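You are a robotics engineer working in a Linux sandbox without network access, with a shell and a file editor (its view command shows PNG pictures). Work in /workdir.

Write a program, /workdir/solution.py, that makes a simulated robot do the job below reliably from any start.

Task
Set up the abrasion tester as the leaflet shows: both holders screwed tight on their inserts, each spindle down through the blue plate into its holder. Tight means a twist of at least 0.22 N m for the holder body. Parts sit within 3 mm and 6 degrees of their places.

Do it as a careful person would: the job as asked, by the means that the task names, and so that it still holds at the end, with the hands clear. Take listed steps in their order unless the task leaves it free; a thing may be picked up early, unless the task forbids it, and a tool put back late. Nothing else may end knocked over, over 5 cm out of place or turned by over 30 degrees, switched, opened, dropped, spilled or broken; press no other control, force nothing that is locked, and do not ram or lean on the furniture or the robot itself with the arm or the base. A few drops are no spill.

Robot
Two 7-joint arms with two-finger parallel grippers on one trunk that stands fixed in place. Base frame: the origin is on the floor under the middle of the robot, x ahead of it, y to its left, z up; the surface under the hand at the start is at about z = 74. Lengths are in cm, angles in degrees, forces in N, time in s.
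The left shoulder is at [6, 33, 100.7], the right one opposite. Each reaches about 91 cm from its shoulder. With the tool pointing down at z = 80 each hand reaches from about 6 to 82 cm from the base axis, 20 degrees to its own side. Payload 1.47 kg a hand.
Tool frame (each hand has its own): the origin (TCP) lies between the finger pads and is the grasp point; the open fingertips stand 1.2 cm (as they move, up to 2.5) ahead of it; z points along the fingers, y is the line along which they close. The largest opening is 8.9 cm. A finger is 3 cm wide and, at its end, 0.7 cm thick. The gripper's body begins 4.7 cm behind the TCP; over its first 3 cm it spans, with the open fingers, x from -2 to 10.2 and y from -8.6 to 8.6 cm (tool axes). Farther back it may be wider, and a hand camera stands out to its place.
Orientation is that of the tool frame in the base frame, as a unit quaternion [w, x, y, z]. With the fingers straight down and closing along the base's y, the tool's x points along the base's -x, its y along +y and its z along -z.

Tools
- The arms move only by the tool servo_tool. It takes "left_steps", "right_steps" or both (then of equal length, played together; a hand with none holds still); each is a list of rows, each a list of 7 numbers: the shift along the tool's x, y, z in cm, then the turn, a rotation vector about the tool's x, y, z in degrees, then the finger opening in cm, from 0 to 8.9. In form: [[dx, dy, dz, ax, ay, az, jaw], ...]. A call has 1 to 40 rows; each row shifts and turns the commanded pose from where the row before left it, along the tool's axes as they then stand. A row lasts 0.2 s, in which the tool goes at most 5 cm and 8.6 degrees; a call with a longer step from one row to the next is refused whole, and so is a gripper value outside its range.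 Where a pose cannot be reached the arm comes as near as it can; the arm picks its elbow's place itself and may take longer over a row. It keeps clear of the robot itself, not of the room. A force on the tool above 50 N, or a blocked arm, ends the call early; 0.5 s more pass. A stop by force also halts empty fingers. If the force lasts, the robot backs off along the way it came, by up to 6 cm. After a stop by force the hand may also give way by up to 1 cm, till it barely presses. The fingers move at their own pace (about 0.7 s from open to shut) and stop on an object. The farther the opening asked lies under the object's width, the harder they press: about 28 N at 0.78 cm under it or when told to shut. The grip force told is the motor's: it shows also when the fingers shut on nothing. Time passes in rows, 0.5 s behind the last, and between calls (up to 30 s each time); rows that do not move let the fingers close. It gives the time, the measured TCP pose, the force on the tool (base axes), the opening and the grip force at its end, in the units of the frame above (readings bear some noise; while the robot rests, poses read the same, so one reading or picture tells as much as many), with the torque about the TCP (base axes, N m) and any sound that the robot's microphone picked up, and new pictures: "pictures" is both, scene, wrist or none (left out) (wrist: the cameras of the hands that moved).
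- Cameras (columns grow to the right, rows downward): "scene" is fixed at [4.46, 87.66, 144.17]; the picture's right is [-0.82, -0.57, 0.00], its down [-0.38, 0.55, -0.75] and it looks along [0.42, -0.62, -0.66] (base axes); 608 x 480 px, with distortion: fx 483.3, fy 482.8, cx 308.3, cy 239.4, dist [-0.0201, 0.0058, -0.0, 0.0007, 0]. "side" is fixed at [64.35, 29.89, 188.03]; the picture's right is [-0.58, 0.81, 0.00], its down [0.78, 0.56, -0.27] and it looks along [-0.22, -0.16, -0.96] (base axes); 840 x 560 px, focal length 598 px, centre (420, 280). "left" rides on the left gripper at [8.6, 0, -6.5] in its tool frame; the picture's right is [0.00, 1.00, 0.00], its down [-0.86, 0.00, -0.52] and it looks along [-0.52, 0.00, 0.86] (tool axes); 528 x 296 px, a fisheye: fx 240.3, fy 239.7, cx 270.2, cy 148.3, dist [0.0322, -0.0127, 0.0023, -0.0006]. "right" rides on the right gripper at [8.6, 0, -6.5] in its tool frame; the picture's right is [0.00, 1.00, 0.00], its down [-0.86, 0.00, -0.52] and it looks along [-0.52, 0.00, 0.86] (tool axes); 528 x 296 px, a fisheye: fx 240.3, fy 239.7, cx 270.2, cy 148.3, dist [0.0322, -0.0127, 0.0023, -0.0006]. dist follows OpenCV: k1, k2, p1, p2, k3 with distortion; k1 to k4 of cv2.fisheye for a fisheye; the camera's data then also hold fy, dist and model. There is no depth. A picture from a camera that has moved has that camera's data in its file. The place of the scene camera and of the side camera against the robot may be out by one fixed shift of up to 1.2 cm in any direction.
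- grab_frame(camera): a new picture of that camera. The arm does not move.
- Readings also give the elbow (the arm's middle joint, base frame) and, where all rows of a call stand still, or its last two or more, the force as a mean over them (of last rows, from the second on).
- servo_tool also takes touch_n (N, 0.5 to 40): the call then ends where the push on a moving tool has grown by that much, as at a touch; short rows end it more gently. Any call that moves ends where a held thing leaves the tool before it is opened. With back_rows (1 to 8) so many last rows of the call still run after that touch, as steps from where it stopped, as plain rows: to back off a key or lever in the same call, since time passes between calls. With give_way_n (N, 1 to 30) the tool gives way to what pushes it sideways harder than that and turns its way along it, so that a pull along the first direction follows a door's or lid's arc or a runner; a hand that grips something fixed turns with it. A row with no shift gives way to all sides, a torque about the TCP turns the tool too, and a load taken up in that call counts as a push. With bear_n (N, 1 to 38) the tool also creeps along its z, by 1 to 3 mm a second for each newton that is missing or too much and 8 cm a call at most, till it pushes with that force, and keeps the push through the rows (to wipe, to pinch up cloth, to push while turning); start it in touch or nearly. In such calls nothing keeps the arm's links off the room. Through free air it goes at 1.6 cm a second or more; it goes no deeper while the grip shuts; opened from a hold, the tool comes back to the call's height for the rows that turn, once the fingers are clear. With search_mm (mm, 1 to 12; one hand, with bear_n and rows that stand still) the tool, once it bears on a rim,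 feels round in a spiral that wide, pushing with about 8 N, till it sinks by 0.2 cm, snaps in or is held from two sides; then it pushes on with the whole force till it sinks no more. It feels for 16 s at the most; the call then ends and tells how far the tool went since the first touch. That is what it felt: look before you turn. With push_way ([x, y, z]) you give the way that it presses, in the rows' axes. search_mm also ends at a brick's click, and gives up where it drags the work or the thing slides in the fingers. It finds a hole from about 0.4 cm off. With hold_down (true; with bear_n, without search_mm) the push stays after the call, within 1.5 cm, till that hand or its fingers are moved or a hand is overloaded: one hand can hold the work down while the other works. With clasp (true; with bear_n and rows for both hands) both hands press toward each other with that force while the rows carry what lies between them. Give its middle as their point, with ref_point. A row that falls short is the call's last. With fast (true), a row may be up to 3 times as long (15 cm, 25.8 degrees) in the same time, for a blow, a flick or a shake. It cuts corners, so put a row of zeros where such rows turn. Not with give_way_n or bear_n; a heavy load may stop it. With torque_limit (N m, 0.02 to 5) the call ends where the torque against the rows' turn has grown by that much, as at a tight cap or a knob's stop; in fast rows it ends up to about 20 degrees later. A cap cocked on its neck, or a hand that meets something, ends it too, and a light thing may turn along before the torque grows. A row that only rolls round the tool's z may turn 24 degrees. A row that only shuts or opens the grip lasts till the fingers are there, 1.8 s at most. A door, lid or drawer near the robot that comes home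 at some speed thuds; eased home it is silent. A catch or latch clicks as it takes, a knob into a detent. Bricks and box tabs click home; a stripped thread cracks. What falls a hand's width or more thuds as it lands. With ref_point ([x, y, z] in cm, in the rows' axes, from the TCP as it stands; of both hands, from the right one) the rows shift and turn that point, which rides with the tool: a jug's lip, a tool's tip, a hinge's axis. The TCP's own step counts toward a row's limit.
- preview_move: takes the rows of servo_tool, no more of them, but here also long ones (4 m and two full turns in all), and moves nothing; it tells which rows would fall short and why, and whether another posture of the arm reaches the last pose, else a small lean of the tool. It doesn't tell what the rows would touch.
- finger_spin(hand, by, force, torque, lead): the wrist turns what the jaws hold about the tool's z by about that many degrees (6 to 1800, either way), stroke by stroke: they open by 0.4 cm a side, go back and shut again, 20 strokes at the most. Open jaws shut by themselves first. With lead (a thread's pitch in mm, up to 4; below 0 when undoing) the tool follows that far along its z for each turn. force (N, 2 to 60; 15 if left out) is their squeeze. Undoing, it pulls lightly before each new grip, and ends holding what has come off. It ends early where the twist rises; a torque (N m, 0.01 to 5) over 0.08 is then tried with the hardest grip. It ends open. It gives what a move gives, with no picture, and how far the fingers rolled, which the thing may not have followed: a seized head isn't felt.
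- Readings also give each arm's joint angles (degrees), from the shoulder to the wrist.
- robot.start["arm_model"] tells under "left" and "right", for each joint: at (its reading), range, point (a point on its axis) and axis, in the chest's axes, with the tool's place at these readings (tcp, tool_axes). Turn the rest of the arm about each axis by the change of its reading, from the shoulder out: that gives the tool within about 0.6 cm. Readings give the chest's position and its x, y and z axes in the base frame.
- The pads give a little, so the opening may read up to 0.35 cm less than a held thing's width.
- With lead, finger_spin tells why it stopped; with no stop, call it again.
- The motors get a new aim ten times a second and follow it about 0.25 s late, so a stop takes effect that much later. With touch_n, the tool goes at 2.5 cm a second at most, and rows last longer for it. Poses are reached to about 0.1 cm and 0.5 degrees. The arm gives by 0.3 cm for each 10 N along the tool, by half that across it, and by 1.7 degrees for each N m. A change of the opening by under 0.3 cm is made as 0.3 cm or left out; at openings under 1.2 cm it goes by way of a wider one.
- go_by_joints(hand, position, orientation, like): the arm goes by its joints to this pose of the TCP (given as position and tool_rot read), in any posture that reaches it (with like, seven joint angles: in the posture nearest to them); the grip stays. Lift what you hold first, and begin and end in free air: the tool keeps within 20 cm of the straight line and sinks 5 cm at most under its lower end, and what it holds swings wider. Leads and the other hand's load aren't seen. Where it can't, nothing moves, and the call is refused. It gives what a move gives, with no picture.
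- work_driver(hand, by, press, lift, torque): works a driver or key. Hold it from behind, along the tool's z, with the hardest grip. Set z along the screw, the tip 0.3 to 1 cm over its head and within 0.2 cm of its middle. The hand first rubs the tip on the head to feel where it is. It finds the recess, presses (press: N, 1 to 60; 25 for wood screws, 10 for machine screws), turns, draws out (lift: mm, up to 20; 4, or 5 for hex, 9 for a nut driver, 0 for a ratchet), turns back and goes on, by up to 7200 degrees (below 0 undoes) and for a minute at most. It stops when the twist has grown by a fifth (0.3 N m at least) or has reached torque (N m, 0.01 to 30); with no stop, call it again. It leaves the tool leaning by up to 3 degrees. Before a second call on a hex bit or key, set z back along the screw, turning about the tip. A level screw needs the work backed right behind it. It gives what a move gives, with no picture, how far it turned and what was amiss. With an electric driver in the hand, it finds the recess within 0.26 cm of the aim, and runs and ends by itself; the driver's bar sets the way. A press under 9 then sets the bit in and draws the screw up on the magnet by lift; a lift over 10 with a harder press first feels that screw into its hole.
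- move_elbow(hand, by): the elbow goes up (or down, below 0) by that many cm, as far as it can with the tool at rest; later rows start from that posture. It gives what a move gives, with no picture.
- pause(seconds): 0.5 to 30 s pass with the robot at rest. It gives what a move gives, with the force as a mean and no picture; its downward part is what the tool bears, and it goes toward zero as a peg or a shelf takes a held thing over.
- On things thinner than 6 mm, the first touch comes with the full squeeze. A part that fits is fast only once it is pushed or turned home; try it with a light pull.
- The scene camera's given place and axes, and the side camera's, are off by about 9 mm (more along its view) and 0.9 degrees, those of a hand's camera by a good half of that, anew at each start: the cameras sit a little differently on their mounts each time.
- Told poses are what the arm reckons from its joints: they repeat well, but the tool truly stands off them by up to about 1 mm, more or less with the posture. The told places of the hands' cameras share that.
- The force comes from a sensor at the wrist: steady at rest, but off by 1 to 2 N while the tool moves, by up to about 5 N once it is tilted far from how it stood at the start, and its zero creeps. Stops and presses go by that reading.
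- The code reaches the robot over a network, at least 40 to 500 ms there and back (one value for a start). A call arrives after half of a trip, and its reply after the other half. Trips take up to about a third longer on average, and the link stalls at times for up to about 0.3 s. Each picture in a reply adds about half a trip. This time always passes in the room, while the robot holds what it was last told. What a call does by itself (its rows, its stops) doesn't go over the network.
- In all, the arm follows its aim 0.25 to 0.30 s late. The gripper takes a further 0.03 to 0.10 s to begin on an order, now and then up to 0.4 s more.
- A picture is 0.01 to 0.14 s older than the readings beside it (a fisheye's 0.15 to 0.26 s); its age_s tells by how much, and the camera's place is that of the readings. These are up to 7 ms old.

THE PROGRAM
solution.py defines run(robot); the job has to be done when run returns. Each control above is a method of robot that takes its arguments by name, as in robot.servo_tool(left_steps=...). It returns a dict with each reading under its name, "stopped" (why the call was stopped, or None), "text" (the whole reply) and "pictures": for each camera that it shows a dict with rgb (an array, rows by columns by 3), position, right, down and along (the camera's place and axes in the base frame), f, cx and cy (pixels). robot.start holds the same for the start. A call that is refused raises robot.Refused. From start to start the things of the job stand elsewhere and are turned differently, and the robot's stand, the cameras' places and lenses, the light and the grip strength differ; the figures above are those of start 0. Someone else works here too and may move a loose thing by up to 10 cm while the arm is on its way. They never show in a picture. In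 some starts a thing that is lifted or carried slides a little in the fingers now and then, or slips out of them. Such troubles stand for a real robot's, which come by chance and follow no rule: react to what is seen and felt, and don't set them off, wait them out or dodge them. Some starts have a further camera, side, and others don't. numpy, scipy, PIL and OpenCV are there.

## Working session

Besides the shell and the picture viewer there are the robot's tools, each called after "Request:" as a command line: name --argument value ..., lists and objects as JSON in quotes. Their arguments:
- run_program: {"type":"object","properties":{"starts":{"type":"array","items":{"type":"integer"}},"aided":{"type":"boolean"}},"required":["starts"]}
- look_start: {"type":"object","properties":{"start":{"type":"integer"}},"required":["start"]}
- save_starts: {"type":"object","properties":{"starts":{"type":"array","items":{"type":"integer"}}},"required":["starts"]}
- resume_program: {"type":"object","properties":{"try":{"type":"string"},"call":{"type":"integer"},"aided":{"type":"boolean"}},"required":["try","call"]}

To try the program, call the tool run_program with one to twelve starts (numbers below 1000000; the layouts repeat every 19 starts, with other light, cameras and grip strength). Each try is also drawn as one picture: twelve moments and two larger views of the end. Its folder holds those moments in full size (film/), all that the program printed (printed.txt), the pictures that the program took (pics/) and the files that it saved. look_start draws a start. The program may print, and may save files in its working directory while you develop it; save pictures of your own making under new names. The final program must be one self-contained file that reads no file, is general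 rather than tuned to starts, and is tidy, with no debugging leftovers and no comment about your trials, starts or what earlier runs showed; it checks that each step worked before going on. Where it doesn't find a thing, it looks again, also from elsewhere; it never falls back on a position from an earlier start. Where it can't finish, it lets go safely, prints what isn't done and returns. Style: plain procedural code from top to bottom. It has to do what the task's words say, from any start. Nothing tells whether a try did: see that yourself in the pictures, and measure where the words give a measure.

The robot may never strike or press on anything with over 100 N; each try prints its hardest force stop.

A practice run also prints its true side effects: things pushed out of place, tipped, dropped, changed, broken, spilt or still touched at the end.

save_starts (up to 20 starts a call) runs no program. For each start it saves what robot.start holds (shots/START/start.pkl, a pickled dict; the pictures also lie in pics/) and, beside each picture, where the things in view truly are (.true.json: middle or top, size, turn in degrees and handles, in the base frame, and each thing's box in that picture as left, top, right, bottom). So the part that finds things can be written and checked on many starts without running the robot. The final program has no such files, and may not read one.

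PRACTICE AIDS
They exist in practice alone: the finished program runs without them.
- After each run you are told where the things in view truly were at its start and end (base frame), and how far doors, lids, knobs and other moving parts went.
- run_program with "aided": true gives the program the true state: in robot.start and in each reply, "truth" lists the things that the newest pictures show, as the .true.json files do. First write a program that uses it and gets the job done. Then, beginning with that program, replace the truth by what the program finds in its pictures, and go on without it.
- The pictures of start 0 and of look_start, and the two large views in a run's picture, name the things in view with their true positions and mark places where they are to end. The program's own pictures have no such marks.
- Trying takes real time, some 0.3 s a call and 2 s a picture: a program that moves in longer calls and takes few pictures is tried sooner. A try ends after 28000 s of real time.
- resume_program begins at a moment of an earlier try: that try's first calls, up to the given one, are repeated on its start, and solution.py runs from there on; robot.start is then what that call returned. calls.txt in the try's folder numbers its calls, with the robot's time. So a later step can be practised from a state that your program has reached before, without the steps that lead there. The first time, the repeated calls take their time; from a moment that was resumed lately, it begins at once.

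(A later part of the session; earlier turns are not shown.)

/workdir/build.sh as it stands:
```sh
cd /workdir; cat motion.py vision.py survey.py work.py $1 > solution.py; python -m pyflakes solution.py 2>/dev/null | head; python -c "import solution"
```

```bash
cd /workdir && cat work.py
```

```text
# ---------------------------------------------------------------- picking and placing

def over(thing, position, rotation, clear):
    """The place straight over this one at which the fingertips are that far above the thing."""
    tips = rotation.apply(finger_points(RESCUES[thing["kind"]][0], 1))[:, 2].min()
    return np.r_[position[:2], max(block[2] for block in blocks_of(thing)) - tips + clear]


def see_closely(hand, thing):
    """Measures the thing where the hand's camera sees it; tells whether it is there."""
    views = [look(hand)]
    seen = measure(views, thing, freedoms(thing["kind"]), span=0.9)
    is_there = evidence(views, seen) > 0.5
    if is_there:
        thing.update({key: seen[key] for key in ("at", "yaw", "tilt")})
    return is_there


def pick(thing, grip):
    hand, lean, yaw, kind = grip["hand"], grip["take_lean"], grip["take_yaw"], thing["kind"]
    take_turn(hand)
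    state["jaw"][hand] = 8.0
    travel(hand, over(thing, take_position(thing, grip, yaw), attitude(yaw, lean), 2.0), yaw, lean)
    yaw_before = thing["yaw"]
    if not see_closely(hand, thing):
        raise Trouble(f"the {kind} is not where it was")
    yaw += wrap(thing["yaw"] - yaw_before)
    position = take_position(thing, grip, yaw)
    state["jaw"][hand] = grip["width"] + PARTS[kind]["spare"]
    move(hand, over(thing, position, attitude(yaw, lean), 1.0), yaw, lean, pace=0.4)
    if move(hand, position, yaw, lean, pace=0.5, touch=5):
        if reading(hand, "position")[2] > position[2] + 0.4:
            raise Trouble(f"the fingers met something on the way to the {kind}")
        position[2] = reading(hand, "position")[2] + 0.1
    settle(hand, position, yaw, lean)
    set_jaw(hand, grip["width"] - GRIP_GIVE)
    if not holds(hand, grip["width"]):
        raise Trouble(f"the grip on the {kind} missed")
    off = tool_pose(hand)[1].inv().apply(position - reading(hand, "position"))
    thing["grip"] = dict(grip, take_yaw=yaw, in_tool=grip["in_tool"] + [off[0], 0, 0])
    state["held"][hand] = thing
    rise(hand, 4.5 if kind == "spindle" else 2.5, pace=0.7)


def hops_around(yaw, was_lying):
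    """Shifts at which to feel for the place; a part that was taken lying is least sure along the yaw."""
    if was_lying:
        return [about_z(yaw).apply([0.14 * k * way, 0, 0]) for k in range(1, 7) for way in (1, -1)]
    return [about_z(360 * k / count).apply([radius, 0, 0]) for radius, count in ((0.13, 6), (0.26, 8)) for k in range(count)]


def lower_into_place(hand, position, yaw, lean, beyond, slack, hops):
    """Lowers a held part to its place, hopping around it while the part lands too high."""
    for hop in [None] + hops:
        spot = position if hop is None else position + hop
        if hop is not None:
            rise(hand, 0.4)
            move(hand, [*spot[:2], reading(hand, "position")[2]], yaw, lean)
        move(hand, spot - [0, 0, beyond], yaw, lean, pace=0.25, touch=3.5)
        if reading(hand, "position")[2] < position[2] + slack:
            return True
    return False


def aim(thing, goal):
    """Measures the goal and the held part in one picture; returns how far the part has slid down."""
    grip = thing["grip"]
    view = look(grip["hand"])
    position, rotation = view["tool"]
    held = dict(kind=thing["kind"], at=position + rotation.apply(grip["in_tool"]), yaw=goal["yaw"])
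    if thing["kind"] != "plate":
        seen = measure([behind(view, held)], goal["guide"], [0, 1], span=0.5)
        if seen["share"] > 0.55:
            goal["at"][:2] = placed_at(seen, [*goal["place"], 0])[:2]
    if goal["ledge"] > BENCH:
        return 0.0
    return max(held["at"][2] - measure([view], held, [2], span=1.0)["at"][2], 0)


def place(thing, goal):
    grip, kind = thing["grip"], thing["kind"]
    hand, yaw, lean = grip["hand"], grip["leave_yaw"], grip["lean"]
    from_foot = -attitude(yaw, lean).apply(grip["in_tool"])
    travel(hand, np.r_[goal["at"][:2], goal["entry"] + 3.5] + from_foot, yaw, lean, pace=1.5 if kind == "ball" else 3.0)
    slide = aim(thing, goal)
    settle(hand, np.r_[goal["at"][:2], goal["entry"] + slide + 1.2] + from_foot, yaw, lean, pace=1.0)
    on_ledge, was_lying = release_point(kind, goal)[2] > goal["at"][2], slant(thing) > 1
    position = release_point(kind, goal) + from_foot + [0, 0, slide]
    slack = 2.0 if was_lying else 0.9 if kind == "ring" else 0.4
    if not lower_into_place(hand, position, yaw, lean, 0 if on_ledge else slide + 0.6, slack, hops_around(yaw, was_lying)):
        raise Trouble(f"the {kind} does not go into its place")
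    let_go(hand)
    thing.update(at=goal["at"].copy(), yaw=goal["yaw"])
    move(hand, over(thing, *tool_pose(hand), 1.5), yaw, lean, pace=1.0)
    state["jaw"][hand] = 8.0
    rise(hand, 1.5, pace=0.5)


def set_aside(way):
    """Sets the held part down on a free spot of the bench."""
    hand, position, yaw, lean = way["hand"], way["leave_position"], way["leave_yaw"], way["leave_lean"]
    travel(hand, position + [0, 0, 2.5], yaw, lean, pace=3.0)
    move(hand, position - [0, 0, 1.0], yaw, lean, pace=0.25, touch=3)
    let_go(hand)
    rise(hand, 7, pace=1.0)


def let_go(hand):
    width = state["held"][hand]["grip"]["width"]
    lose_hold(hand)
    set_jaw(hand, width + 1.2)


def in_place(thing, goal):
    off = thing["at"] - goal["at"]
    is_aligned = thing["kind"] != "plate" or abs(wrap(thing["yaw"] - goal["yaw"])) < 3
    return slant(thing) < 1 and abs(off[2]) < 0.1 and np.hypot(*off[:2]) < TOLERANCES.get(thing["kind"], 0.3) and is_aligned


# ---------------------------------------------------------------- screwing

def push(hand, centre, force, zero):
    """Presses the holder down with this force and none sideways; returns the shift that it took."""
    total = np.zeros(3)
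    for _ in range(20):
        felt = reading(hand, "mean force") - zero
        position, rotation = tool_pose(hand)
        if abs(felt[2] - force) < 1.2 and np.hypot(*felt[:2]) < 1 + 0.02 * force:
            break
        down = np.clip(0.045 * (force - felt[2]), -0.5, 0.5)
        shift = np.r_[0.4 * (centre - position)[:2] + 0.025 * felt[:2], -down]
        if total[2] < -0.5:
            shift[:2] -= total[:2] / total[2] * down
        tilt = np.degrees(np.cross(rotation.apply([0, 0, 1]), [0, 0, -1]))
        total += shift
        if nudge(hand, shift, 0.5 * tilt):
            raise Trouble("the push on the holder was stopped")
    return total


def grip_neck(hand, neck, turn):
    """Takes the body by its neck, fingertips on its shoulder; returns the force read without load."""
    yaw = bearing(hand, neck) + turn
    move(hand, neck + [0, 0, 0.5], yaw, 0)
    settle(hand, neck, yaw, 0)
    play(hand, still(3))
    zero = reading(hand, "mean force")
    set_jaw(hand, PARTS["body"]["width"] - GRIP_GIVE)
    if not holds(hand, PARTS["body"]["width"]):
        raise Trouble("the holder body is not between the fingers")
    return zero


def release_neck(hand):
    set_jaw(hand, 3.6)
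    nudge(hand, [0, 0, 0.5])


def run_down(hand, neck, seated, strokes):
    """Turns the body down its thread; the push keeps the cup from turning along."""
    for _ in range(strokes):
        shift = push(hand, neck, 13, grip_neck(hand, neck, 135))
        if nudge(hand, [0, 0, -0.075], spin=270, count=18):
            raise Trouble("the holder body jams")
        nudge(hand, -shift)
        release_neck(hand)
        neck[2] = max(neck[2] - 0.075, seated)


def tighten(hand, neck):
    """Turns the body under a hard push; tells whether it then stands the full twist, all the way down."""
    zero = grip_neck(hand, neck, 50)
    twist_zero = reading(hand, "torque")[2]
    push(hand, neck, 45, zero)
    nudge(hand, [0, 0, 0], spin=60, count=20)
    push(hand, neck, 45, zero)
    is_down = reading(hand, "position")[2] < neck[2] + 0.25
    nudge(hand, [0, 0, 0], spin=-0.6)
    twist = reading(hand, "torque")[2] - twist_zero
    stopped = nudge(hand, [0, 0, 0], spin=30, count=20, torque_limit=float(TIGHT - twist))
    if not stopped:
        push(hand, neck, 2, zero)
    release_neck(hand)
    return is_down and "torque" in (stopped or "")


def look_at_holder(hand, body, neck):
    """Returns the middle of the disc under the holder and the body as it is seen."""
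    state["jaw"][hand] = 8.0
    travel(hand, neck + [0, 0, 5], bearing(hand, neck) + 45, 0)
    view, base = look(hand), things_of("base")[0]
    seen = measure([behind(view, body)], base, [0, 1], span=0.3)
    discs = [placed_at(seen if seen["share"] > 0.55 else base, [x, y, 0]) for x, y in DISCS]
    return min(discs, key=lambda disc: np.linalg.norm(disc - neck))[:2], measure([view], body, [0, 1], span=0.9)


def screw_tight(hand, body):
    """Screws the body onto its cup and leaves the holder in the middle of its disc."""
    take_turn(hand)
    neck = body["at"] + [0, 0, SHOULDER + fingertip(PARTS["body"]["width"])]
    seated = neck[2] - THREAD_TRAVEL
    neck[:2] = look_at_holder(hand, body, neck)[0]
    state["jaw"][hand] = 4.5
    for strokes in (5, 0, 2, 4):
        run_down(hand, neck, seated, strokes)
        if tighten(hand, neck):
            break
    else:
        raise Trouble("the holder body does not get tight")
    tight = dict(body, at=np.r_[neck[:2], body["at"][2] - THREAD_TRAVEL])
    for _ in range(3):
        for turn in (-45, 45):
            grip_neck(hand, neck, turn)
            release_neck(hand)
        neck[:2], seen = look_at_holder(hand, tight, neck)
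        if seen["share"] > 0.55 and np.linalg.norm(seen["at"][:2] - neck[:2]) < 0.18:
            body.update(tight)
            return
        state["jaw"][hand] = 4.5
    raise Trouble("the holder does not stay in the middle of its disc")


def finish_holder(body):
    for hand in hands_by_ease(body["at"]) * 2:
        try:
            return screw_tight(hand, body)
        except Trouble as trouble:
            reason = trouble
            back_off(hand)
    raise GiveUp(reason)


# ---------------------------------------------------------------- the job

def next_move(kind, goals, first):
    """Pairs loose parts with open places; returns a part, its goal (None for a spot on the bench) and its grip."""
    loose = [thing for thing in things_of(kind) if not thing.get("set")]
    if len(loose) < len(goals):
        raise GiveUp(f"one {kind} was not found")
    grips = {(i, j): upright_grip(thing, goal) if slant(thing) < 1 else dict(cost=np.inf)
             for i, thing in enumerate(loose) for j, goal in enumerate(goals)}
    pairings = [list(enumerate(order)) for order in itertools.permutations(range(len(goals)))]
    pairing = min(pairings, key=lambda pairs: sum(min(grips[pair]["cost"], 100) for pair in pairs))
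    i, j = min(pairing, key=lambda pair: (loose[pair[0]] is not first, grips[pair]["cost"]))
    thing, choices = loose[i], [(grips[i, j]["cost"], goals[j], grips[i, j])]
    if grips[i, j]["cost"] > AWKWARD:
        ways = all_grips(thing)
        for goal in goals if kind == "spindle" else ():
            grip = lying_spindle_grip(thing, goal, ways)
            choices.append((grip["cost"], goal, grip))
        grip = aside_grip(thing, ways)
        choices.append((grip["cost"] + AWKWARD / 2, None, grip))
    cost, goal, grip = min(choices, key=lambda choice: choice[0])
    if np.isinf(cost):
        raise GiveUp(f"one {kind} lies where it cannot be taken")
    return thing, goal, grip


def back_off(hand):
    """Lets go of anything fixed and lifts the empty hand, as far as it will go."""
    try:
        if reading(hand, "grasp_force") > 5:
            set_jaw(hand, max(state["jaw"][hand], reading(hand, "finger_gap") + 1.2))
        rise(hand, 5)
    except Trouble:
        play(hand, still(2))


def free_hand(hand):
    """After a trouble: a part that is still held goes onto the bench, and the hand gets clear."""
    for _ in range(3):
        thing = state["held"][hand]
        if not thing:
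            return back_off(hand)
        way = aside_grip(thing, [dict(thing["grip"], cost=0)])
        if np.isinf(way["cost"]):
            break
        try:
            set_aside(way)
        except Trouble:
            note_miss(hand)
    if state["held"][hand]:
        raise GiveUp(f"one {thing['kind']} could not be set down")


def note_miss(hand):
    state["misses"].append((hand, reading(hand, "position"), *yaw_and_lean(hand)))


def serve(thing, goal, grip):
    """One attempt to bring a part to its goal; tells whether it was then seen to sit there."""
    hand = grip["hand"]
    try:
        pick(thing, grip)
        if goal:
            place(thing, goal)
            return see_closely(hand, thing) and in_place(thing, goal)
        set_aside(grip)
    except Trouble:
        note_miss(hand)
        free_hand(hand)
    return False


def do_step(kind, guide_kind, places, foot, entry, ledge):
    goals = [dict(at=np.r_[placed_at(guide, [*spot, 0])[:2], BENCH + foot], yaw=guide["yaw"], entry=BENCH + entry,
                  ledge=BENCH + ledge, guide=guide, place=spot) for guide in things_of(guide_kind) for spot in places]
    thing = None
    for _ in range(len(goals) + 10):
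        thing, goal, grip = next_move(kind, goals, thing)
        if not serve(thing, goal, grip):
            find_again(thing, goals)
        still_open = [goal for goal in goals if not in_place(thing, goal)]
        if len(still_open) < len(goals):
            if kind == "body":
                finish_holder(thing)
            thing["set"], goals = True, still_open
        if not goals:
            return
    raise GiveUp(f"one {kind} could not be set in its place")


def clear_hands():
    """Sets down whatever is still held and takes both hands away."""
    for hand in HANDS:
        try:
            if state["held"][hand]:
                move(hand, np.r_[reading(hand, "position")[:2], BENCH], pace=0.5, touch=4)
                let_go(hand)
            if reading(hand, "position")[2] < BENCH + 20:
                back_off(hand)
            park(hand)
        except Trouble as trouble:
            print(f"The hands are not clear: {trouble}.")


def run(robot):
    cv2.setNumThreads(1)
    state.update(robot=robot, reply=robot.start, things=[], misses=[], held=dict.fromkeys(HANDS),
                 jaw=dict.fromkeys(HANDS, 8.9), correction={hand: np.zeros(6) for hand in HANDS})
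    state["bench tint"] = {}
    steps = list(STEPS)
    try:
        survey()
        while steps:
            do_step(*steps[0])
            steps.pop(0)
    except (GiveUp, Trouble) as reason:
        print(f"Stopped because {reason}. Not done: the steps for {', '.join(step[0] for step in steps)}.")
    clear_hands()
```

```bash
cd /workdir && sh build.sh aided.py && wc -l solution.py
```

```text
1697 solution.py
```

Request:
run_program --starts '[72,73,74,75,76,77,78,79,80,81,82,83]' --aided true

```text
start 72: the program ran to its end; ended at 1400 s after 670 calls; force stops 0; side effects: none; picture: runs/036_start72/film.png
truly, at the start (base frame, cm): abrasion tester base middle [40.5, 25.3, 79.4], turned 2.0 degrees; guide plate middle [60.5, 60.9, 75.6], turned -102.0 degrees; steel ball middle [44.3, 11.6, 74.9], turned -175.0 degrees; steel ball middle [59.6, 18.3, 74.9], turned 143.0 degrees; steel ball middle [32.5, 4.4, 74.9], turned 53.0 degrees; clamp ring middle [42.8, 44.0, 74.7], turned 78.0 degrees; specimen cup middle [24.8, 9.9, 74.7], turned 116.0 degrees; pressing insert middle [49.6, 9.4, 74.9], turned -124.0 degrees; spindle middle [56.1, -14.6, 79.4], turned -97.0 degrees; loading weight middle [38.3, 3.5, 75.3], turned 0.0 degrees; clamp ring middle [42.8, 63.0, 74.7], turned 178.0 degrees; specimen cup middle [42.2, -3.9, 74.7], turned 110.0 degrees; pressing insert middle [33.3, -4.5, 74.9], turned 8.0 degrees; spindle middle [55.5, -19.1, 79.4], turned -97.0 degrees; loading weight middle [45.9, -14.5, 75.3], turned -113.0 degrees; holder body middle [37.0, -12.0, 75.6], turned -178.0 degrees
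truly, at the end (base frame, cm): abrasion tester base middle [40.5, 25.3, 79.4], turned 2.0 degrees; guide plate middle [40.5, 26.2, 85.2], turned 1.0 degrees; steel ball middle [40.7, 21.2, 82.6], turned -114.0 degrees; steel ball middle [51.6, 31.4, 82.6], turned -57.0 degrees; steel ball middle [29.1, 30.8, 82.6], turned 133.0 degrees; clamp ring middle [48.3, 23.5, 78.1], turned 0.0 degrees; specimen cup middle [32.7, 23.1, 79.5], turned -166.0 degrees; pressing insert middle [48.3, 23.5, 80.0], turned -62.0 degrees; spindle middle [48.4, 23.5, 86.5], turned -67.0 degrees; loading weight middle [48.4, 23.5, 89.2], turned 31.0 degrees; clamp ring middle [32.8, 23.0, 78.1], turned -172.0 degrees; specimen cup middle [48.4, 23.5, 79.5], turned -86.0 degrees; pressing insert middle [32.8, 23.0, 80.0], turned 68.0 degrees; spindle middle [32.7, 23.2, 86.5], turned -87.0 degrees; loading weight middle [32.8, 23.3, 89.2], turned -83.0 degrees; holder body middle [32.7, 23.1, 81.2], turned -102.0 degrees

start 73: the program crashed; ended at 620 s after 298 calls; force stops 1, the hardest at 50 N; side effects: abr body0 is still touched; picture: runs/036_start73/film.png
truly, at the start (base frame, cm): abrasion tester base middle [49.0, 17.6, 79.4], turned -90.0 degrees; guide plate middle [70.7, 55.4, 75.6], turned -40.0 degrees; steel ball middle [66.1, 0.9, 74.9], turned -47.0 degrees; steel ball middle [62.9, 19.6, 74.9], turned 120.0 degrees; steel ball middle [70.1, -8.7, 74.9], turned 60.0 degrees; clamp ring middle [43.0, 43.0, 74.7], turned -83.0 degrees; specimen cup middle [41.7, -9.8, 74.7], turned 169.0 degrees; pressing insert middle [34.1, -9.8, 74.9], turned -11.0 degrees; spindle middle [63.5, -18.2, 79.4], turned -90.0 degrees; loading weight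 middle [52.8, -12.7, 75.3], turned 141.0 degrees; clamp ring middle [42.5, 61.2, 74.7], turned -148.0 degrees; specimen cup middle [33.9, 9.6, 74.7], turned 2.0 degrees; pressing insert middle [31.9, -21.0, 74.9], turned -157.0 degrees; spindle middle [63.5, -22.8, 79.4], turned -90.0 degrees; loading weight middle [39.7, -20.7, 75.3], turned -167.0 degrees; holder body middle [42.9, -34.1, 75.6], turned 79.0 degrees
truly, at the end (base frame, cm): abrasion tester base middle [49.0, 17.6, 79.4], turned -90.0 degrees; guide plate middle [70.7, 55.4, 75.6], turned -40.0 degrees; steel ball middle [66.1, 0.9, 74.9], turned -47.0 degrees; steel ball middle [62.9, 19.6, 74.9], turned 120.0 degrees; steel ball middle [70.1, -8.7, 74.9], turned 60.0 degrees; clamp ring middle [46.9, 25.4, 78.1], turned -102.0 degrees; specimen cup middle [47.0, 25.2, 79.5], turned -111.0 degrees; pressing insert middle [47.0, 25.1, 80.0], turned 40.0 degrees; spindle middle [63.5, -18.2, 79.4], turned -90.0 degrees; loading weight middle [52.8, -12.7, 75.3], turned 141.0 degrees; clamp ring middle [47.1, 9.8, 78.1], turned 143.0 degrees; specimen cup middle [47.2, 9.6, 79.5], turned 50.0 degrees; pressing insert middle [47.2, 9.6, 80.0], turned -72.0 degrees; spindle middle [63.5, -22.8, 79.4], turned -90.0 degrees; loading weight middle [39.7, -20.7, 75.3], turned -167.0 degrees; holder body middle [47.2, 9.6, 81.2], turned 177.0 degrees
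Traceback (most recent call last):
  File "solution.py", line 1604, in run
    do_step(*steps[0])
    ~~~~~~~^^^^^^^^^^^
  File "solution.py", line 1574, in do_step
    finish_holder(thing)
    ~~~~~~~~~~~~~^^^^^^^
  File "solution.py", line 1484, in finish_holder
    return screw_tight(hand, body)
  File "solution.py", line 1464, in screw_tight
    if tighten(hand, neck):
       ~~~~~~~^^^^^^^^^^^^
  File "solution.py", line 1680, in g
    r = f(*a, **k)
  File "solution.py", line 1434, in tighten
    push(hand, neck, 45, zero)
    ~~~~^^^^^^^^^^^^^^^^^^^^^^
  File "solution.py", line 1680, in g
    r = f(*a, **k)
  File "solution.py", line 1384, in push
    felt = reading(hand, "mean force") - zero
           ~~~~~~~^^^^^^^^^^^^^^^^^^^^
  File "solution.py", line 94, in reading
    return np.array(state["reply"][f"{hand}_{name}"], float)
                    ~~~~~~~~~~~~~~^^^^^^^^^^^^^^^^^^
KeyError: 'left_mean force'

start 74: the program ran to its end; ended at 1135 s after 603 calls; force stops 0; side effects: none; picture: runs/036_start74/film.png
truly, at the start (base frame, cm): abrasion tester base middle [47.7, 13.3, 79.4], turned -86.0 degrees; guide plate middle [70.8, 45.4, 75.6], turned 11.0 degrees; steel ball middle [46.2, -9.9, 74.9], turned 8.0 degrees; steel ball middle [65.3, -8.0, 75.5], turned 94.0 degrees; steel ball middle [59.1, -34.0, 74.9], turned 145.0 degrees; clamp ring middle [44.3, 38.2, 74.7], turned -91.0 degrees; specimen cup middle [52.9, -13.1, 74.7], turned 97.0 degrees; pressing insert middle [46.1, -36.2, 74.9], turned -40.0 degrees; spindle middle [63.7, -21.3, 79.4], turned -89.0 degrees; loading weight middle [44.5, -25.1, 75.3], turned -63.0 degrees; clamp ring middle [36.4, 59.8, 74.7], turned 130.0 degrees; specimen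 cup middle [35.5, -15.3, 74.7], turned 26.0 degrees; pressing insert middle [71.0, -33.9, 74.9], turned 36.0 degrees; spindle middle [63.7, -25.9, 79.4], turned -89.0 degrees; loading weight middle [63.9, 2.8, 75.3], turned 76.0 degrees; holder body middle [60.5, -40.6, 75.6], turned -135.0 degrees
truly, at the end (base frame, cm): abrasion tester base middle [47.7, 13.3, 79.4], turned -86.0 degrees; guide plate middle [48.7, 13.3, 85.2], turned -86.0 degrees; steel ball middle [52.7, 24.9, 82.6], turned 52.0 degrees; steel ball middle [43.6, 13.1, 82.6], turned 39.0 degrees; steel ball middle [54.1, 2.5, 82.6], turned -145.0 degrees; clamp ring middle [45.2, 20.9, 78.1], turned -122.0 degrees; specimen cup middle [46.3, 5.4, 79.5], turned 74.0 degrees; pressing insert middle [46.3, 5.4, 80.0], turned 48.0 degrees; spindle middle [46.3, 5.3, 86.5], turned -111.0 degrees; loading weight middle [46.3, 5.3, 89.2], turned -33.0 degrees; clamp ring middle [46.2, 5.4, 78.1], turned 59.0 degrees; specimen cup middle [45.3, 21.0, 79.5], turned 141.0 degrees; pressing insert middle [45.4, 21.0, 80.0], turned 116.0 degrees; spindle middle [45.3, 21.0, 86.5], turned -51.0 degrees; loading weight middle [45.3, 21.0, 89.2], turned -164.0 degrees; holder body middle [45.3, 21.0, 81.2], turned -48.0 degrees

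start 75: the program ran to its end; ended at 1809 s after 877 calls; force stops 0; side effects: none; picture: runs/036_start75/film.png
truly, at the start (base frame, cm): abrasion tester base middle [46.3, 27.9, 79.4], turned 87.0 degrees; guide plate middle [63.7, 66.0, 75.6], turned -6.0 degrees; steel ball middle [72.6, -2.3, 74.9], turned 170.0 degrees; steel ball middle [60.9, 25.8, 74.9], turned 112.0 degrees; steel ball middle [43.1, -5.2, 74.9], turned 152.0 degrees; clamp ring middle [34.9, 56.2, 74.7], turned 36.0 degrees; specimen cup middle [37.3, 6.6, 74.7], turned 26.0 degrees; pressing insert middle [30.7, 22.2, 74.9], turned -25.0 degrees; spindle middle [56.0, -11.7, 79.4], turned -91.0 degrees; loading weight middle [35.8, -4.7, 75.3], turned 73.0 degrees; clamp ring middle [38.2, 75.0, 74.7], turned -124.0 degrees; specimen cup middle [47.1, 5.8, 74.7], turned 86.0 degrees; pressing insert middle [63.8, -17.9, 74.9], turned -135.0 degrees; spindle middle [55.9, -16.3, 79.4], turned -91.0 degrees; loading weight middle [47.8, -14.0, 75.3], turned -53.0 degrees; holder body middle [29.9, -19.0, 75.6], turned 8.0 degrees
truly, at the end (base frame, cm): abrasion tester base middle [46.3, 27.9, 79.4], turned 87.0 degrees; guide plate middle [45.4, 28.0, 85.2], turned 87.0 degrees; steel ball middle [41.1, 39.5, 82.6], turned 134.0 degrees; steel ball middle [39.9, 17.1, 82.6], turned 172.0 degrees; clamp ring middle [47.9, 19.9, 78.1], turned -14.0 degrees; specimen cup middle [48.7, 35.6, 79.5], turned 115.0 degrees; pressing insert middle [48.7, 35.6, 80.0], turned 73.0 degrees; spindle middle [48.6, 35.7, 86.5], turned -44.0 degrees; loading weight middle [35.8, -4.7, 75.3], turned 73.0 degrees; clamp ring middle [48.7, 35.5, 78.1], turned -175.0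 degrees; specimen cup middle [47.8, 20.0, 79.5], turned 104.0 degrees; spindle middle [55.9, -16.3, 79.4], turned -92.0 degrees; loading weight middle [47.8, -14.0, 75.3], turned -53.0 degrees; holder body middle [48.7, 35.6, 81.2], turned 108.0 degrees; holder body middle [47.8, 20.0, 81.2], turned 40.0 degrees; spindle stand middle [56.1, -7.7, 75.8], turned -92.0 degrees
Stopped because the left arm did not get to [ 30.  63. 103.]. Not done: the steps for spindle, weight.
The hands are not clear: the left arm did not get to [ 30.  63. 103.].

start 76: the program ran to its end; ended at 1218 s after 629 calls; force stops 0; side effects: none; picture: runs/036_start76/film.png
truly, at the start (base frame, cm): abrasion tester base middle [54.7, 18.5, 79.4], turned -176.0 degrees; guide plate middle [64.1, 45.0, 75.6], turned -96.0 degrees; steel ball middle [58.1, 1.4, 74.9], turned 122.0 degrees; steel ball middle [46.3, -20.2, 74.9], turned -3.0 degrees; steel ball middle [46.8, -24.1, 74.9], turned -76.0 degrees; clamp ring middle [43.1, 41.0, 74.7], turned 9.0 degrees; specimen cup middle [49.3, 0.4, 74.7], turned 82.0 degrees; pressing insert middle [40.1, 3.1, 74.9], turned -174.0 degrees; spindle middle [68.4, -17.7, 79.4], turned -89.0 degrees; loading weight middle [58.7, -7.5, 75.3], turned 131.0 degrees; clamp ring middle [46.0, 59.9, 74.7], turned -123.0 degrees; specimen cup middle [49.6, -7.8, 74.7], turned 16.0 degrees; pressing insert middle [65.5, 3.7, 74.9], turned -72.0 degrees; spindle middle [68.5, -22.3, 79.4], turned -89.0 degrees; loading weight middle [38.0, -5.9, 75.3], turned 62.0 degrees; holder body middle [39.2, -24.9, 75.6], turned 97.0 degrees
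truly, at the end (base frame, cm): abrasion tester base middle [54.7, 18.5, 79.4], turned -176.0 degrees; guide plate middle [54.8, 17.7, 85.2], turned -175.0 degrees; steel ball middle [54.5, 22.5, 82.6], turned 141.0 degrees; steel ball middle [66.3, 13.7, 82.6], turned 27.0 degrees; steel ball middle [44.0, 12.0, 82.6], turned -156.0 degrees; clamp ring middle [46.8, 20.0, 78.1], turned -21.0 degrees; specimen cup middle [46.8, 19.9, 79.5], turned -138.0 degrees; pressing insert middle [46.8, 19.8, 80.0], turned -83.0 degrees; spindle middle [62.3, 21.2, 86.5], turned -59.0 degrees; loading weight middle [62.4, 21.3, 89.2], turned 161.0 degrees; clamp ring middle [62.4, 21.2, 78.1], turned -173.0 degrees; specimen cup middle [62.3, 21.1, 79.5], turned 41.0 degrees; pressing insert middle [62.3, 21.0, 80.0], turned 0.0 degrees; spindle middle [46.8, 19.9, 86.5], turned -83.0 degrees; loading weight middle [46.8, 19.8, 89.2], turned 92.0 degrees; holder body middle [62.3, 21.1, 81.2], turned -177.0 degrees

start 77: the program ran to its end; ended at 1077 s after 559 calls; force stops 0; side effects: none; picture: runs/036_start77/film.png
truly, at the start (base frame, cm): abrasion tester base middle [60.0, 26.9, 79.4], turned -179.0 degrees; guide plate middle [73.5, 58.9, 75.6], turned -21.0 degrees; steel ball middle [70.6, 7.0, 74.9], turned -56.0 degrees; steel ball middle [78.2, 10.3, 74.9], turned 122.0 degrees; steel ball middle [66.1, 3.4, 74.9], turned -36.0 degrees; clamp ring middle [49.7, 45.3, 74.7], turned -82.0 degrees; specimen cup middle [81.0, -16.9, 74.7], turned -177.0 degrees; pressing insert middle [55.3, 12.1, 74.9], turned -176.0 degrees; spindle middle [73.5, -13.2, 79.4], turned -90.0 degrees; loading weight middle [47.8, 10.7, 75.3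], turned -120.0 degrees; clamp ring middle [45.9, 68.8, 74.7], turned -44.0 degrees; specimen cup middle [51.8, -17.5, 74.7], turned 154.0 degrees; pressing insert middle [71.4, -24.7, 74.9], turned -46.0 degrees; spindle middle [73.5, -17.8, 79.4], turned -90.0 degrees; loading weight middle [65.0, -14.0, 75.3], turned 173.0 degrees; holder body middle [45.7, -6.3, 75.6], turned 3.0 degrees
truly, at the end (base frame, cm): abrasion tester base middle [60.0, 26.9, 79.4], turned -179.0 degrees; guide plate middle [73.5, 58.9, 75.6], turned -21.0 degrees; steel ball middle [70.6, 7.0, 74.9], turned -56.0 degrees; steel ball middle [78.2, 10.3, 74.9], turned 122.0 degrees; steel ball middle [66.1, 3.4, 74.9], turned -36.0 degrees; clamp ring middle [52.2, 28.8, 78.1], turned -102.0 degrees; specimen cup middle [52.3, 28.7, 79.5], turned -65.0 degrees; pressing insert middle [67.9, 29.0, 80.0], turned -42.0 degrees; spindle middle [73.5, -13.2, 79.4], turned -90.0 degrees; loading weight middle [47.8, 10.7, 75.3], turned -120.0 degrees; clamp ring middle [67.8, 29.1, 78.1], turned -94.0 degrees; specimen cup middle [67.9, 29.0, 79.5], turned -103.0 degrees; pressing insert middle [52.2, 28.7, 80.0], turned 21.0 degrees; spindle middle [73.6, -17.8, 79.4], turned -89.0 degrees; loading weight middle [65.0, -14.0, 75.3], turned 173.0 degrees; holder body middle [52.3, 28.7, 81.2], turned 51.0 degrees
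Stopped because the right arm did not get to [68. 29. 91.]. Not done: the steps for body, ball, plate, spindle, weight.
The hands are not clear: the right arm did not get to [ 30. -63. 103.].

start 78: the program ran to its end; ended at 1303 s after 660 calls; force stops 0; side effects: none; picture: runs/036_start78/film.png
truly, at the start (base frame, cm): abrasion tester base middle [43.7, 26.1, 79.4], turned -90.0 degrees; guide plate middle [56.3, 63.1, 75.6], turned -83.0 degrees; steel ball middle [63.2, 16.1, 74.9], turned -110.0 degrees; steel ball middle [66.8, 1.3, 74.9], turned -136.0 degrees; steel ball middle [65.2, -5.7, 74.9], turned 46.0 degrees; clamp ring middle [34.7, 53.0, 74.7], turned -108.0 degrees; specimen cup middle [28.8, 40.1, 74.7], turned 157.0 degrees; pressing insert middle [49.0, -7.6, 74.9], turned -38.0 degrees; spindle middle [58.5, -8.2, 79.4], turned -90.0 degrees; loading weight middle [59.1, 28.5, 75.3], turned -46.0 degrees; clamp ring middle [39.1, 70.5, 74.7], turned -93.0 degrees; specimen cup middle [28.3, 25.0, 74.7], turned -151.0 degrees; pressing insert middle [42.1, -6.7, 74.9], turned -162.0 degrees; spindle middle [58.5, -12.8, 79.4], turned -90.0 degrees; loading weight middle [32.3, -8.3, 75.3], turned -75.0 degrees; holder body middle [39.8, 2.7, 75.6], turned 121.0 degrees
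truly, at the end (base frame, cm): abrasion tester base middle [43.7, 26.1, 79.4], turned -90.0 degrees; guide plate middle [44.5, 26.1, 85.2], turned -90.0 degrees; steel ball middle [39.8, 26.1, 82.6], turned 40.0 degrees; steel ball middle [49.3, 37.3, 82.6], turned -107.0 degrees; steel ball middle [49.5, 15.1, 82.6], turned 87.0 degrees; clamp ring middle [41.6, 33.9, 78.1], turned -127.0 degrees; specimen cup middle [41.7, 33.9, 79.5], turned -24.0 degrees; pressing insert middle [41.8, 18.2, 80.0], turned 50.0 degrees; spindle middle [41.6, 33.9, 86.5], turned 0.0 degrees; loading weight middle [41.5, 34.0, 89.2], turned -6.0 degrees; clamp ring middle [41.7, 18.2, 78.1], turned -162.0 degrees; specimen cup middle [41.7, 18.3, 79.5], turned 68.0 degrees; pressing insert middle [41.7, 33.9, 80.0], turned -66.0 degrees; spindle middle [41.7, 18.3, 86.5], turned -90.0 degrees; loading weight middle [41.8, 18.3, 89.2], turned -35.0 degrees; holder body middle [41.7, 33.9, 81.2], turned -165.0 degrees

start 79: the program ran to its end; ended at 1277 s after 677 calls; force stops 0; side effects: none; picture: runs/036_start79/film.png
truly, at the start (base frame, cm): abrasion tester base middle [56.0, 12.2, 79.4], turned -88.0 degrees; guide plate middle [71.8, 51.4, 75.6], turned 75.0 degrees; steel ball middle [59.1, -17.8, 74.9], turned 165.0 degrees; steel ball middle [45.3, -26.9, 74.9], turned 178.0 degrees; steel ball middle [74.8, 14.9, 74.9], turned 101.0 degrees; clamp ring middle [49.6, 36.5, 74.7], turned -92.0 degrees; specimen cup middle [50.0, -13.9, 74.7], turned 89.0 degrees; pressing insert middle [51.0, -27.3, 74.9], turned -65.0 degrees; spindle middle [72.2, -25.7, 79.4], turned -97.0 degrees; loading weight middle [75.9, -39.4, 75.3],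 turned -21.0 degrees; clamp ring middle [46.9, 59.4, 74.7], turned 75.0 degrees; specimen cup middle [59.6, -23.3, 74.7], turned -82.0 degrees; pressing insert middle [73.4, 6.8, 74.9], turned -136.0 degrees; spindle middle [71.6, -30.3, 79.4], turned -97.0 degrees; loading weight middle [67.1, -38.4, 75.3], turned 46.0 degrees; holder body middle [40.4, 4.4, 75.6], turned -80.0 degrees
truly, at the end (base frame, cm): abrasion tester base middle [56.0, 12.2, 79.4], turned -88.0 degrees; guide plate middle [56.9, 12.2, 85.2], turned -88.0 degrees; steel ball middle [62.2, 1.2, 82.6], turned -135.0 degrees; steel ball middle [52.1, 12.0, 82.6], turned -152.0 degrees; steel ball middle [61.2, 23.6, 82.6], turned 92.0 degrees; clamp ring middle [53.8, 19.9, 78.1], turned -112.0 degrees; specimen cup middle [53.8, 19.9, 79.5], turned -124.0 degrees; pressing insert middle [54.2, 4.2, 80.0], turned -71.0 degrees; spindle middle [54.3, 4.2, 86.5], turned -37.0 degrees; loading weight middle [53.7, 19.8, 89.2], turned 38.0 degrees; clamp ring middle [54.2, 4.3, 78.1], turned 7.0 degrees; specimen cup middle [54.3, 4.3, 79.5], turned -129.0 degrees; pressing insert middle [53.7, 19.8, 80.0], turned -57.0 degrees; spindle middle [53.7, 19.9, 86.5], turned -50.0 degrees; loading weight middle [54.3, 4.1, 89.2], turned 85.0 degrees; holder body middle [53.8, 19.9, 81.2], turned -92.0 degrees

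start 80: the program ran to its end; ended at 1585 s after 706 calls; force stops 0; side effects: none; picture: runs/036_start80/film.png
truly, at the start (base frame, cm): abrasion tester base middle [53.0, 22.0, 79.4], turned -90.0 degrees; guide plate middle [64.7, 61.6, 75.6], turned -97.0 degrees; steel ball middle [54.3, -11.4, 74.9], turned 78.0 degrees; steel ball middle [64.9, -11.7, 74.9], turned 80.0 degrees; steel ball middle [48.1, -26.4, 74.9], turned -138.0 degrees; clamp ring middle [47.0, 50.4, 74.7], turned -100.0 degrees; specimen cup middle [42.3, 0.5, 74.7], turned 43.0 degrees; pressing insert middle [43.8, -15.5, 74.9], turned -64.0 degrees; spindle middle [76.2, -13.3, 79.4], turned -92.0 degrees; loading weight middle [51.0, -3.3, 75.3], turned 72.0 degrees; clamp ring middle [43.6, 68.6, 74.7], turned 92.0 degrees; specimen cup middle [42.0, -26.9, 74.7], turned 9.0 degrees; pressing insert middle [38.6, 9.8, 74.9], turned -15.0 degrees; spindle middle [76.0, -17.9, 79.4], turned -92.0 degrees; loading weight middle [59.4, -0.3, 75.3], turned -34.0 degrees; holder body middle [67.9, -19.1, 75.6], turned 172.0 degrees
truly, at the end (base frame, cm): abrasion tester base middle [53.0, 22.0, 79.4], turned -90.0 degrees; guide plate middle [53.9, 22.0, 85.2], turned -90.0 degrees; steel ball middle [58.8, 33.1, 82.6], turned 118.0 degrees; steel ball middle [58.7, 10.8, 82.6], turned 130.0 degrees; steel ball middle [49.0, 22.1, 82.6], turned -97.0 degrees; clamp ring middle [51.0, 29.9, 78.1], turned -130.0 degrees; specimen cup middle [51.0, 29.8, 79.5], turned -175.0 degrees; pressing insert middle [50.9, 29.8, 80.0], turned 28.0 degrees; spindle middle [51.0, 29.8, 86.5], turned -31.0 degrees; loading weight middle [51.0, 14.2, 89.2],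 turned 92.0 degrees; clamp ring middle [50.9, 14.1, 78.1], turned 22.0 degrees; specimen cup middle [51.0, 14.2, 79.5], turned 80.0 degrees; pressing insert middle [50.9, 14.1, 80.0], turned 28.0 degrees; spindle middle [51.0, 14.2, 86.5], turned -53.0 degrees; loading weight middle [51.0, 29.7, 89.2], turned 26.0 degrees; holder body middle [51.0, 29.8, 81.2], turned -123.0 degrees

start 81: the program crashed; ended at 605 s after 314 calls; force stops 1, the hardest at 50 N; side effects: abr body0 is still touched; picture: runs/036_start81/film.png
truly, at the start (base frame, cm): abrasion tester base middle [54.2, 12.9, 79.4], turned -87.0 degrees; guide plate middle [71.2, 53.8, 75.6], turned 93.0 degrees; steel ball middle [69.9, -6.7, 74.9], turned 158.0 degrees; steel ball middle [70.2, 4.1, 74.9], turned -51.0 degrees; steel ball middle [38.8, -17.3, 74.9], turned -151.0 degrees; clamp ring middle [54.2, 40.2, 74.7], turned -89.0 degrees; specimen cup middle [44.2, -22.0, 74.7], turned -87.0 degrees; pressing insert middle [39.0, 19.7, 74.9], turned 12.0 degrees; spindle middle [61.0, -23.7, 79.4], turned -86.0 degrees; loading weight middle [51.3, -14.7, 75.3], turned -91.0 degrees; clamp ring middle [52.8, 57.4, 74.7], turned 34.0 degrees; specimen cup middle [39.1, -0.7, 74.7], turned -137.0 degrees; pressing insert middle [75.6, -17.2, 74.9], turned 143.0 degrees; spindle middle [61.4, -28.3, 79.4], turned -86.0 degrees; loading weight middle [87.5, -20.9, 75.3], turned -63.0 degrees; holder body middle [39.7, -32.3, 75.6], turned 151.0 degrees
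truly, at the end (base frame, cm): abrasion tester base middle [54.2, 12.9, 79.4], turned -87.0 degrees; guide plate middle [71.2, 53.8, 75.6], turned 93.0 degrees; steel ball middle [69.9, -6.7, 74.9], turned 158.0 degrees; steel ball middle [70.2, 4.1, 74.9], turned -51.0 degrees; steel ball middle [38.8, -17.3, 74.9], turned -151.0 degrees; clamp ring middle [51.8, 20.5, 78.1], turned -121.0 degrees; specimen cup middle [52.7, 4.9, 79.5], turned 4.0 degrees; pressing insert middle [51.8, 20.7, 80.0], turned 1.0 degrees; spindle middle [61.0, -23.7, 79.4], turned -86.0 degrees; loading weight middle [51.3, -14.7, 75.3], turned -91.0 degrees; clamp ring middle [52.7, 4.9, 78.1], turned -25.0 degrees; specimen cup middle [51.7, 20.7, 79.5], turned -87.0 degrees; pressing insert middle [52.6, 4.9, 80.0], turned -87.0 degrees; spindle middle [61.4, -28.3, 79.4], turned -86.0 degrees; loading weight middle [87.5, -20.9, 75.3], turned -63.0 degrees; holder body middle [52.7, 4.9, 81.2], turned -70.0 degrees
Traceback (most recent call last):
  File "solution.py", line 1604, in run
    do_step(*steps[0])
    ~~~~~~~^^^^^^^^^^^
  File "solution.py", line 1574, in do_step
    finish_holder(thing)
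    ~~~~~~~~~~~~~^^^^^^^
  File "solution.py", line 1484, in finish_holder
    return screw_tight(hand, body)
  File "solution.py", line 1464, in screw_tight
    if tighten(hand, neck):
       ~~~~~~~^^^^^^^^^^^^
  File "solution.py", line 1680, in g
    r = f(*a, **k)
  File "solution.py", line 1434, in tighten
    push(hand, neck, 45, zero)
    ~~~~^^^^^^^^^^^^^^^^^^^^^^
  File "solution.py", line 1680, in g
    r = f(*a, **k)
  File "solution.py", line 1384, in push
    felt = reading(hand, "mean force") - zero
           ~~~~~~~^^^^^^^^^^^^^^^^^^^^
  File "solution.py", line 94, in reading
    return np.array(state["reply"][f"{hand}_{name}"], float)
                    ~~~~~~~~~~~~~~^^^^^^^^^^^^^^^^^^
KeyError: 'left_mean force'

start 82: the program ran to its end; ended at 1336 s after 679 calls; force stops 0; side effects: none; picture: runs/036_start82/film.png
truly, at the start (base frame, cm): abrasion tester base middle [45.1, 23.0, 79.4], turned -85.0 degrees; guide plate middle [69.2, 59.8, 75.6], turned 41.0 degrees; steel ball middle [28.4, 3.8, 74.9], turned -42.0 degrees; steel ball middle [54.4, -5.1, 75.5], turned -108.0 degrees; steel ball middle [30.2, -28.5, 74.9], turned -25.0 degrees; clamp ring middle [36.3, 50.9, 74.7], turned 170.0 degrees; specimen cup middle [32.2, -2.3, 74.7], turned 117.0 degrees; pressing insert middle [45.4, -9.0, 74.9], turned 151.0 degrees; spindle middle [55.7, -10.5, 79.4], turned -94.0 degrees; loading weight middle [28.1, 12.1, 75.3], turned -129.0 degrees; clamp ring middle [31.6, 69.3, 74.7], turned -10.0 degrees; specimen cup middle [41.8, 1.1, 74.7], turned 1.0 degrees; pressing insert middle [26.0, -17.5, 74.9], turned 143.0 degrees; spindle middle [55.4, -15.1, 79.4], turned -94.0 degrees; loading weight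 middle [35.4, -13.0, 75.3], turned -90.0 degrees; holder body middle [44.6, -23.0, 75.6], turned 80.0 degrees
truly, at the end (base frame, cm): abrasion tester base middle [45.1, 23.0, 79.4], turned -85.0 degrees; guide plate middle [46.0, 23.1, 85.2], turned -86.0 degrees; steel ball middle [49.8, 34.7, 82.6], turned -12.0 degrees; steel ball middle [41.1, 22.7, 82.6], turned 158.0 degrees; steel ball middle [51.7, 12.3, 82.6], turned -25.0 degrees; clamp ring middle [42.5, 30.6, 78.1], turned 151.0 degrees; specimen cup middle [43.7, 15.1, 79.5], turned 179.0 degrees; pressing insert middle [43.7, 15.1, 80.0], turned -147.0 degrees; spindle middle [42.6, 30.8, 86.5], turned -53.0 degrees; loading weight middle [43.7, 15.2, 89.2], turned -140.0 degrees; clamp ring middle [43.8, 15.0, 78.1], turned -91.0 degrees; specimen cup middle [42.6, 30.7, 79.5], turned 166.0 degrees; pressing insert middle [42.6, 30.6, 80.0], turned -88.0 degrees; spindle middle [43.7, 15.1, 86.5], turned -92.0 degrees; loading weight middle [42.7, 30.7, 89.2], turned -29.0 degrees; holder body middle [42.6, 30.7, 81.2], turned -169.0 degrees

start 83: the program ran to its end; ended at 1332 s after 658 calls; force stops 0; side effects: none; picture: runs/036_start83/film.png
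truly, at the start (base frame, cm): abrasion tester base middle [49.1, 12.0, 79.4], turned 175.0 degrees; guide plate middle [67.1, 49.2, 75.6], turned 160.0 degrees; steel ball middle [39.1, -6.2, 74.9], turned -117.0 degrees; steel ball middle [38.6, -11.4, 74.9], turned 83.0 degrees; steel ball middle [34.5, -18.7, 74.9], turned 108.0 degrees; clamp ring middle [43.5, 35.5, 74.7], turned -4.0 degrees; specimen cup middle [48.6, -19.7, 74.7], turned 39.0 degrees; pressing insert middle [49.2, -38.5, 74.9], turned -98.0 degrees; spindle middle [63.9, -16.9, 79.4], turned -98.0 degrees; loading weight middle [81.9, -18.6, 75.3], turned 139.0 degrees; clamp ring middle [38.9, 56.6, 74.7], turned -91.0 degrees; specimen cup middle [54.1, -5.3, 74.7], turned 137.0 degrees; pressing insert middle [35.6, -35.1, 74.9], turned 173.0 degrees; spindle middle [63.3, -21.5, 79.4], turned -98.0 degrees; loading weight middle [49.7, -28.5, 75.3], turned -117.0 degrees; holder body middle [36.4, -25.3, 75.6], turned 77.0 degrees
truly, at the end (base frame, cm): abrasion tester base middle [49.1, 12.0, 79.4], turned 175.0 degrees; guide plate middle [49.0, 11.2, 85.2], turned 175.0 degrees; steel ball middle [37.5, 7.4, 82.6], turned -103.0 degrees; steel ball middle [59.8, 5.4, 82.6], turned 104.0 degrees; steel ball middle [49.6, 16.0, 82.6], turned 146.0 degrees; clamp ring middle [57.1, 13.3, 78.1], turned -36.0 degrees; specimen cup middle [41.5, 14.7, 79.5], turned 124.0 degrees; spindle middle [41.5, 14.8, 86.5], turned -98.0 degrees; loading weight middle [57.0, 13.5, 89.2], turned 149.0 degrees; clamp ring middle [41.5, 14.7, 78.1], turned -151.0 degrees; specimen cup middle [57.0, 13.3, 79.5], turned -175.0 degrees; pressing insert middle [41.5, 14.8, 80.0], turned -85.0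 degrees; spindle middle [57.0, 13.4, 86.5], turned -67.0 degrees; loading weight middle [41.5, 14.9, 89.2], turned -78.0 degrees; holder body middle [57.0, 13.3, 81.2], turned 177.0 degrees; holder body middle [41.5, 14.7, 81.2], turned -58.0 degrees
```

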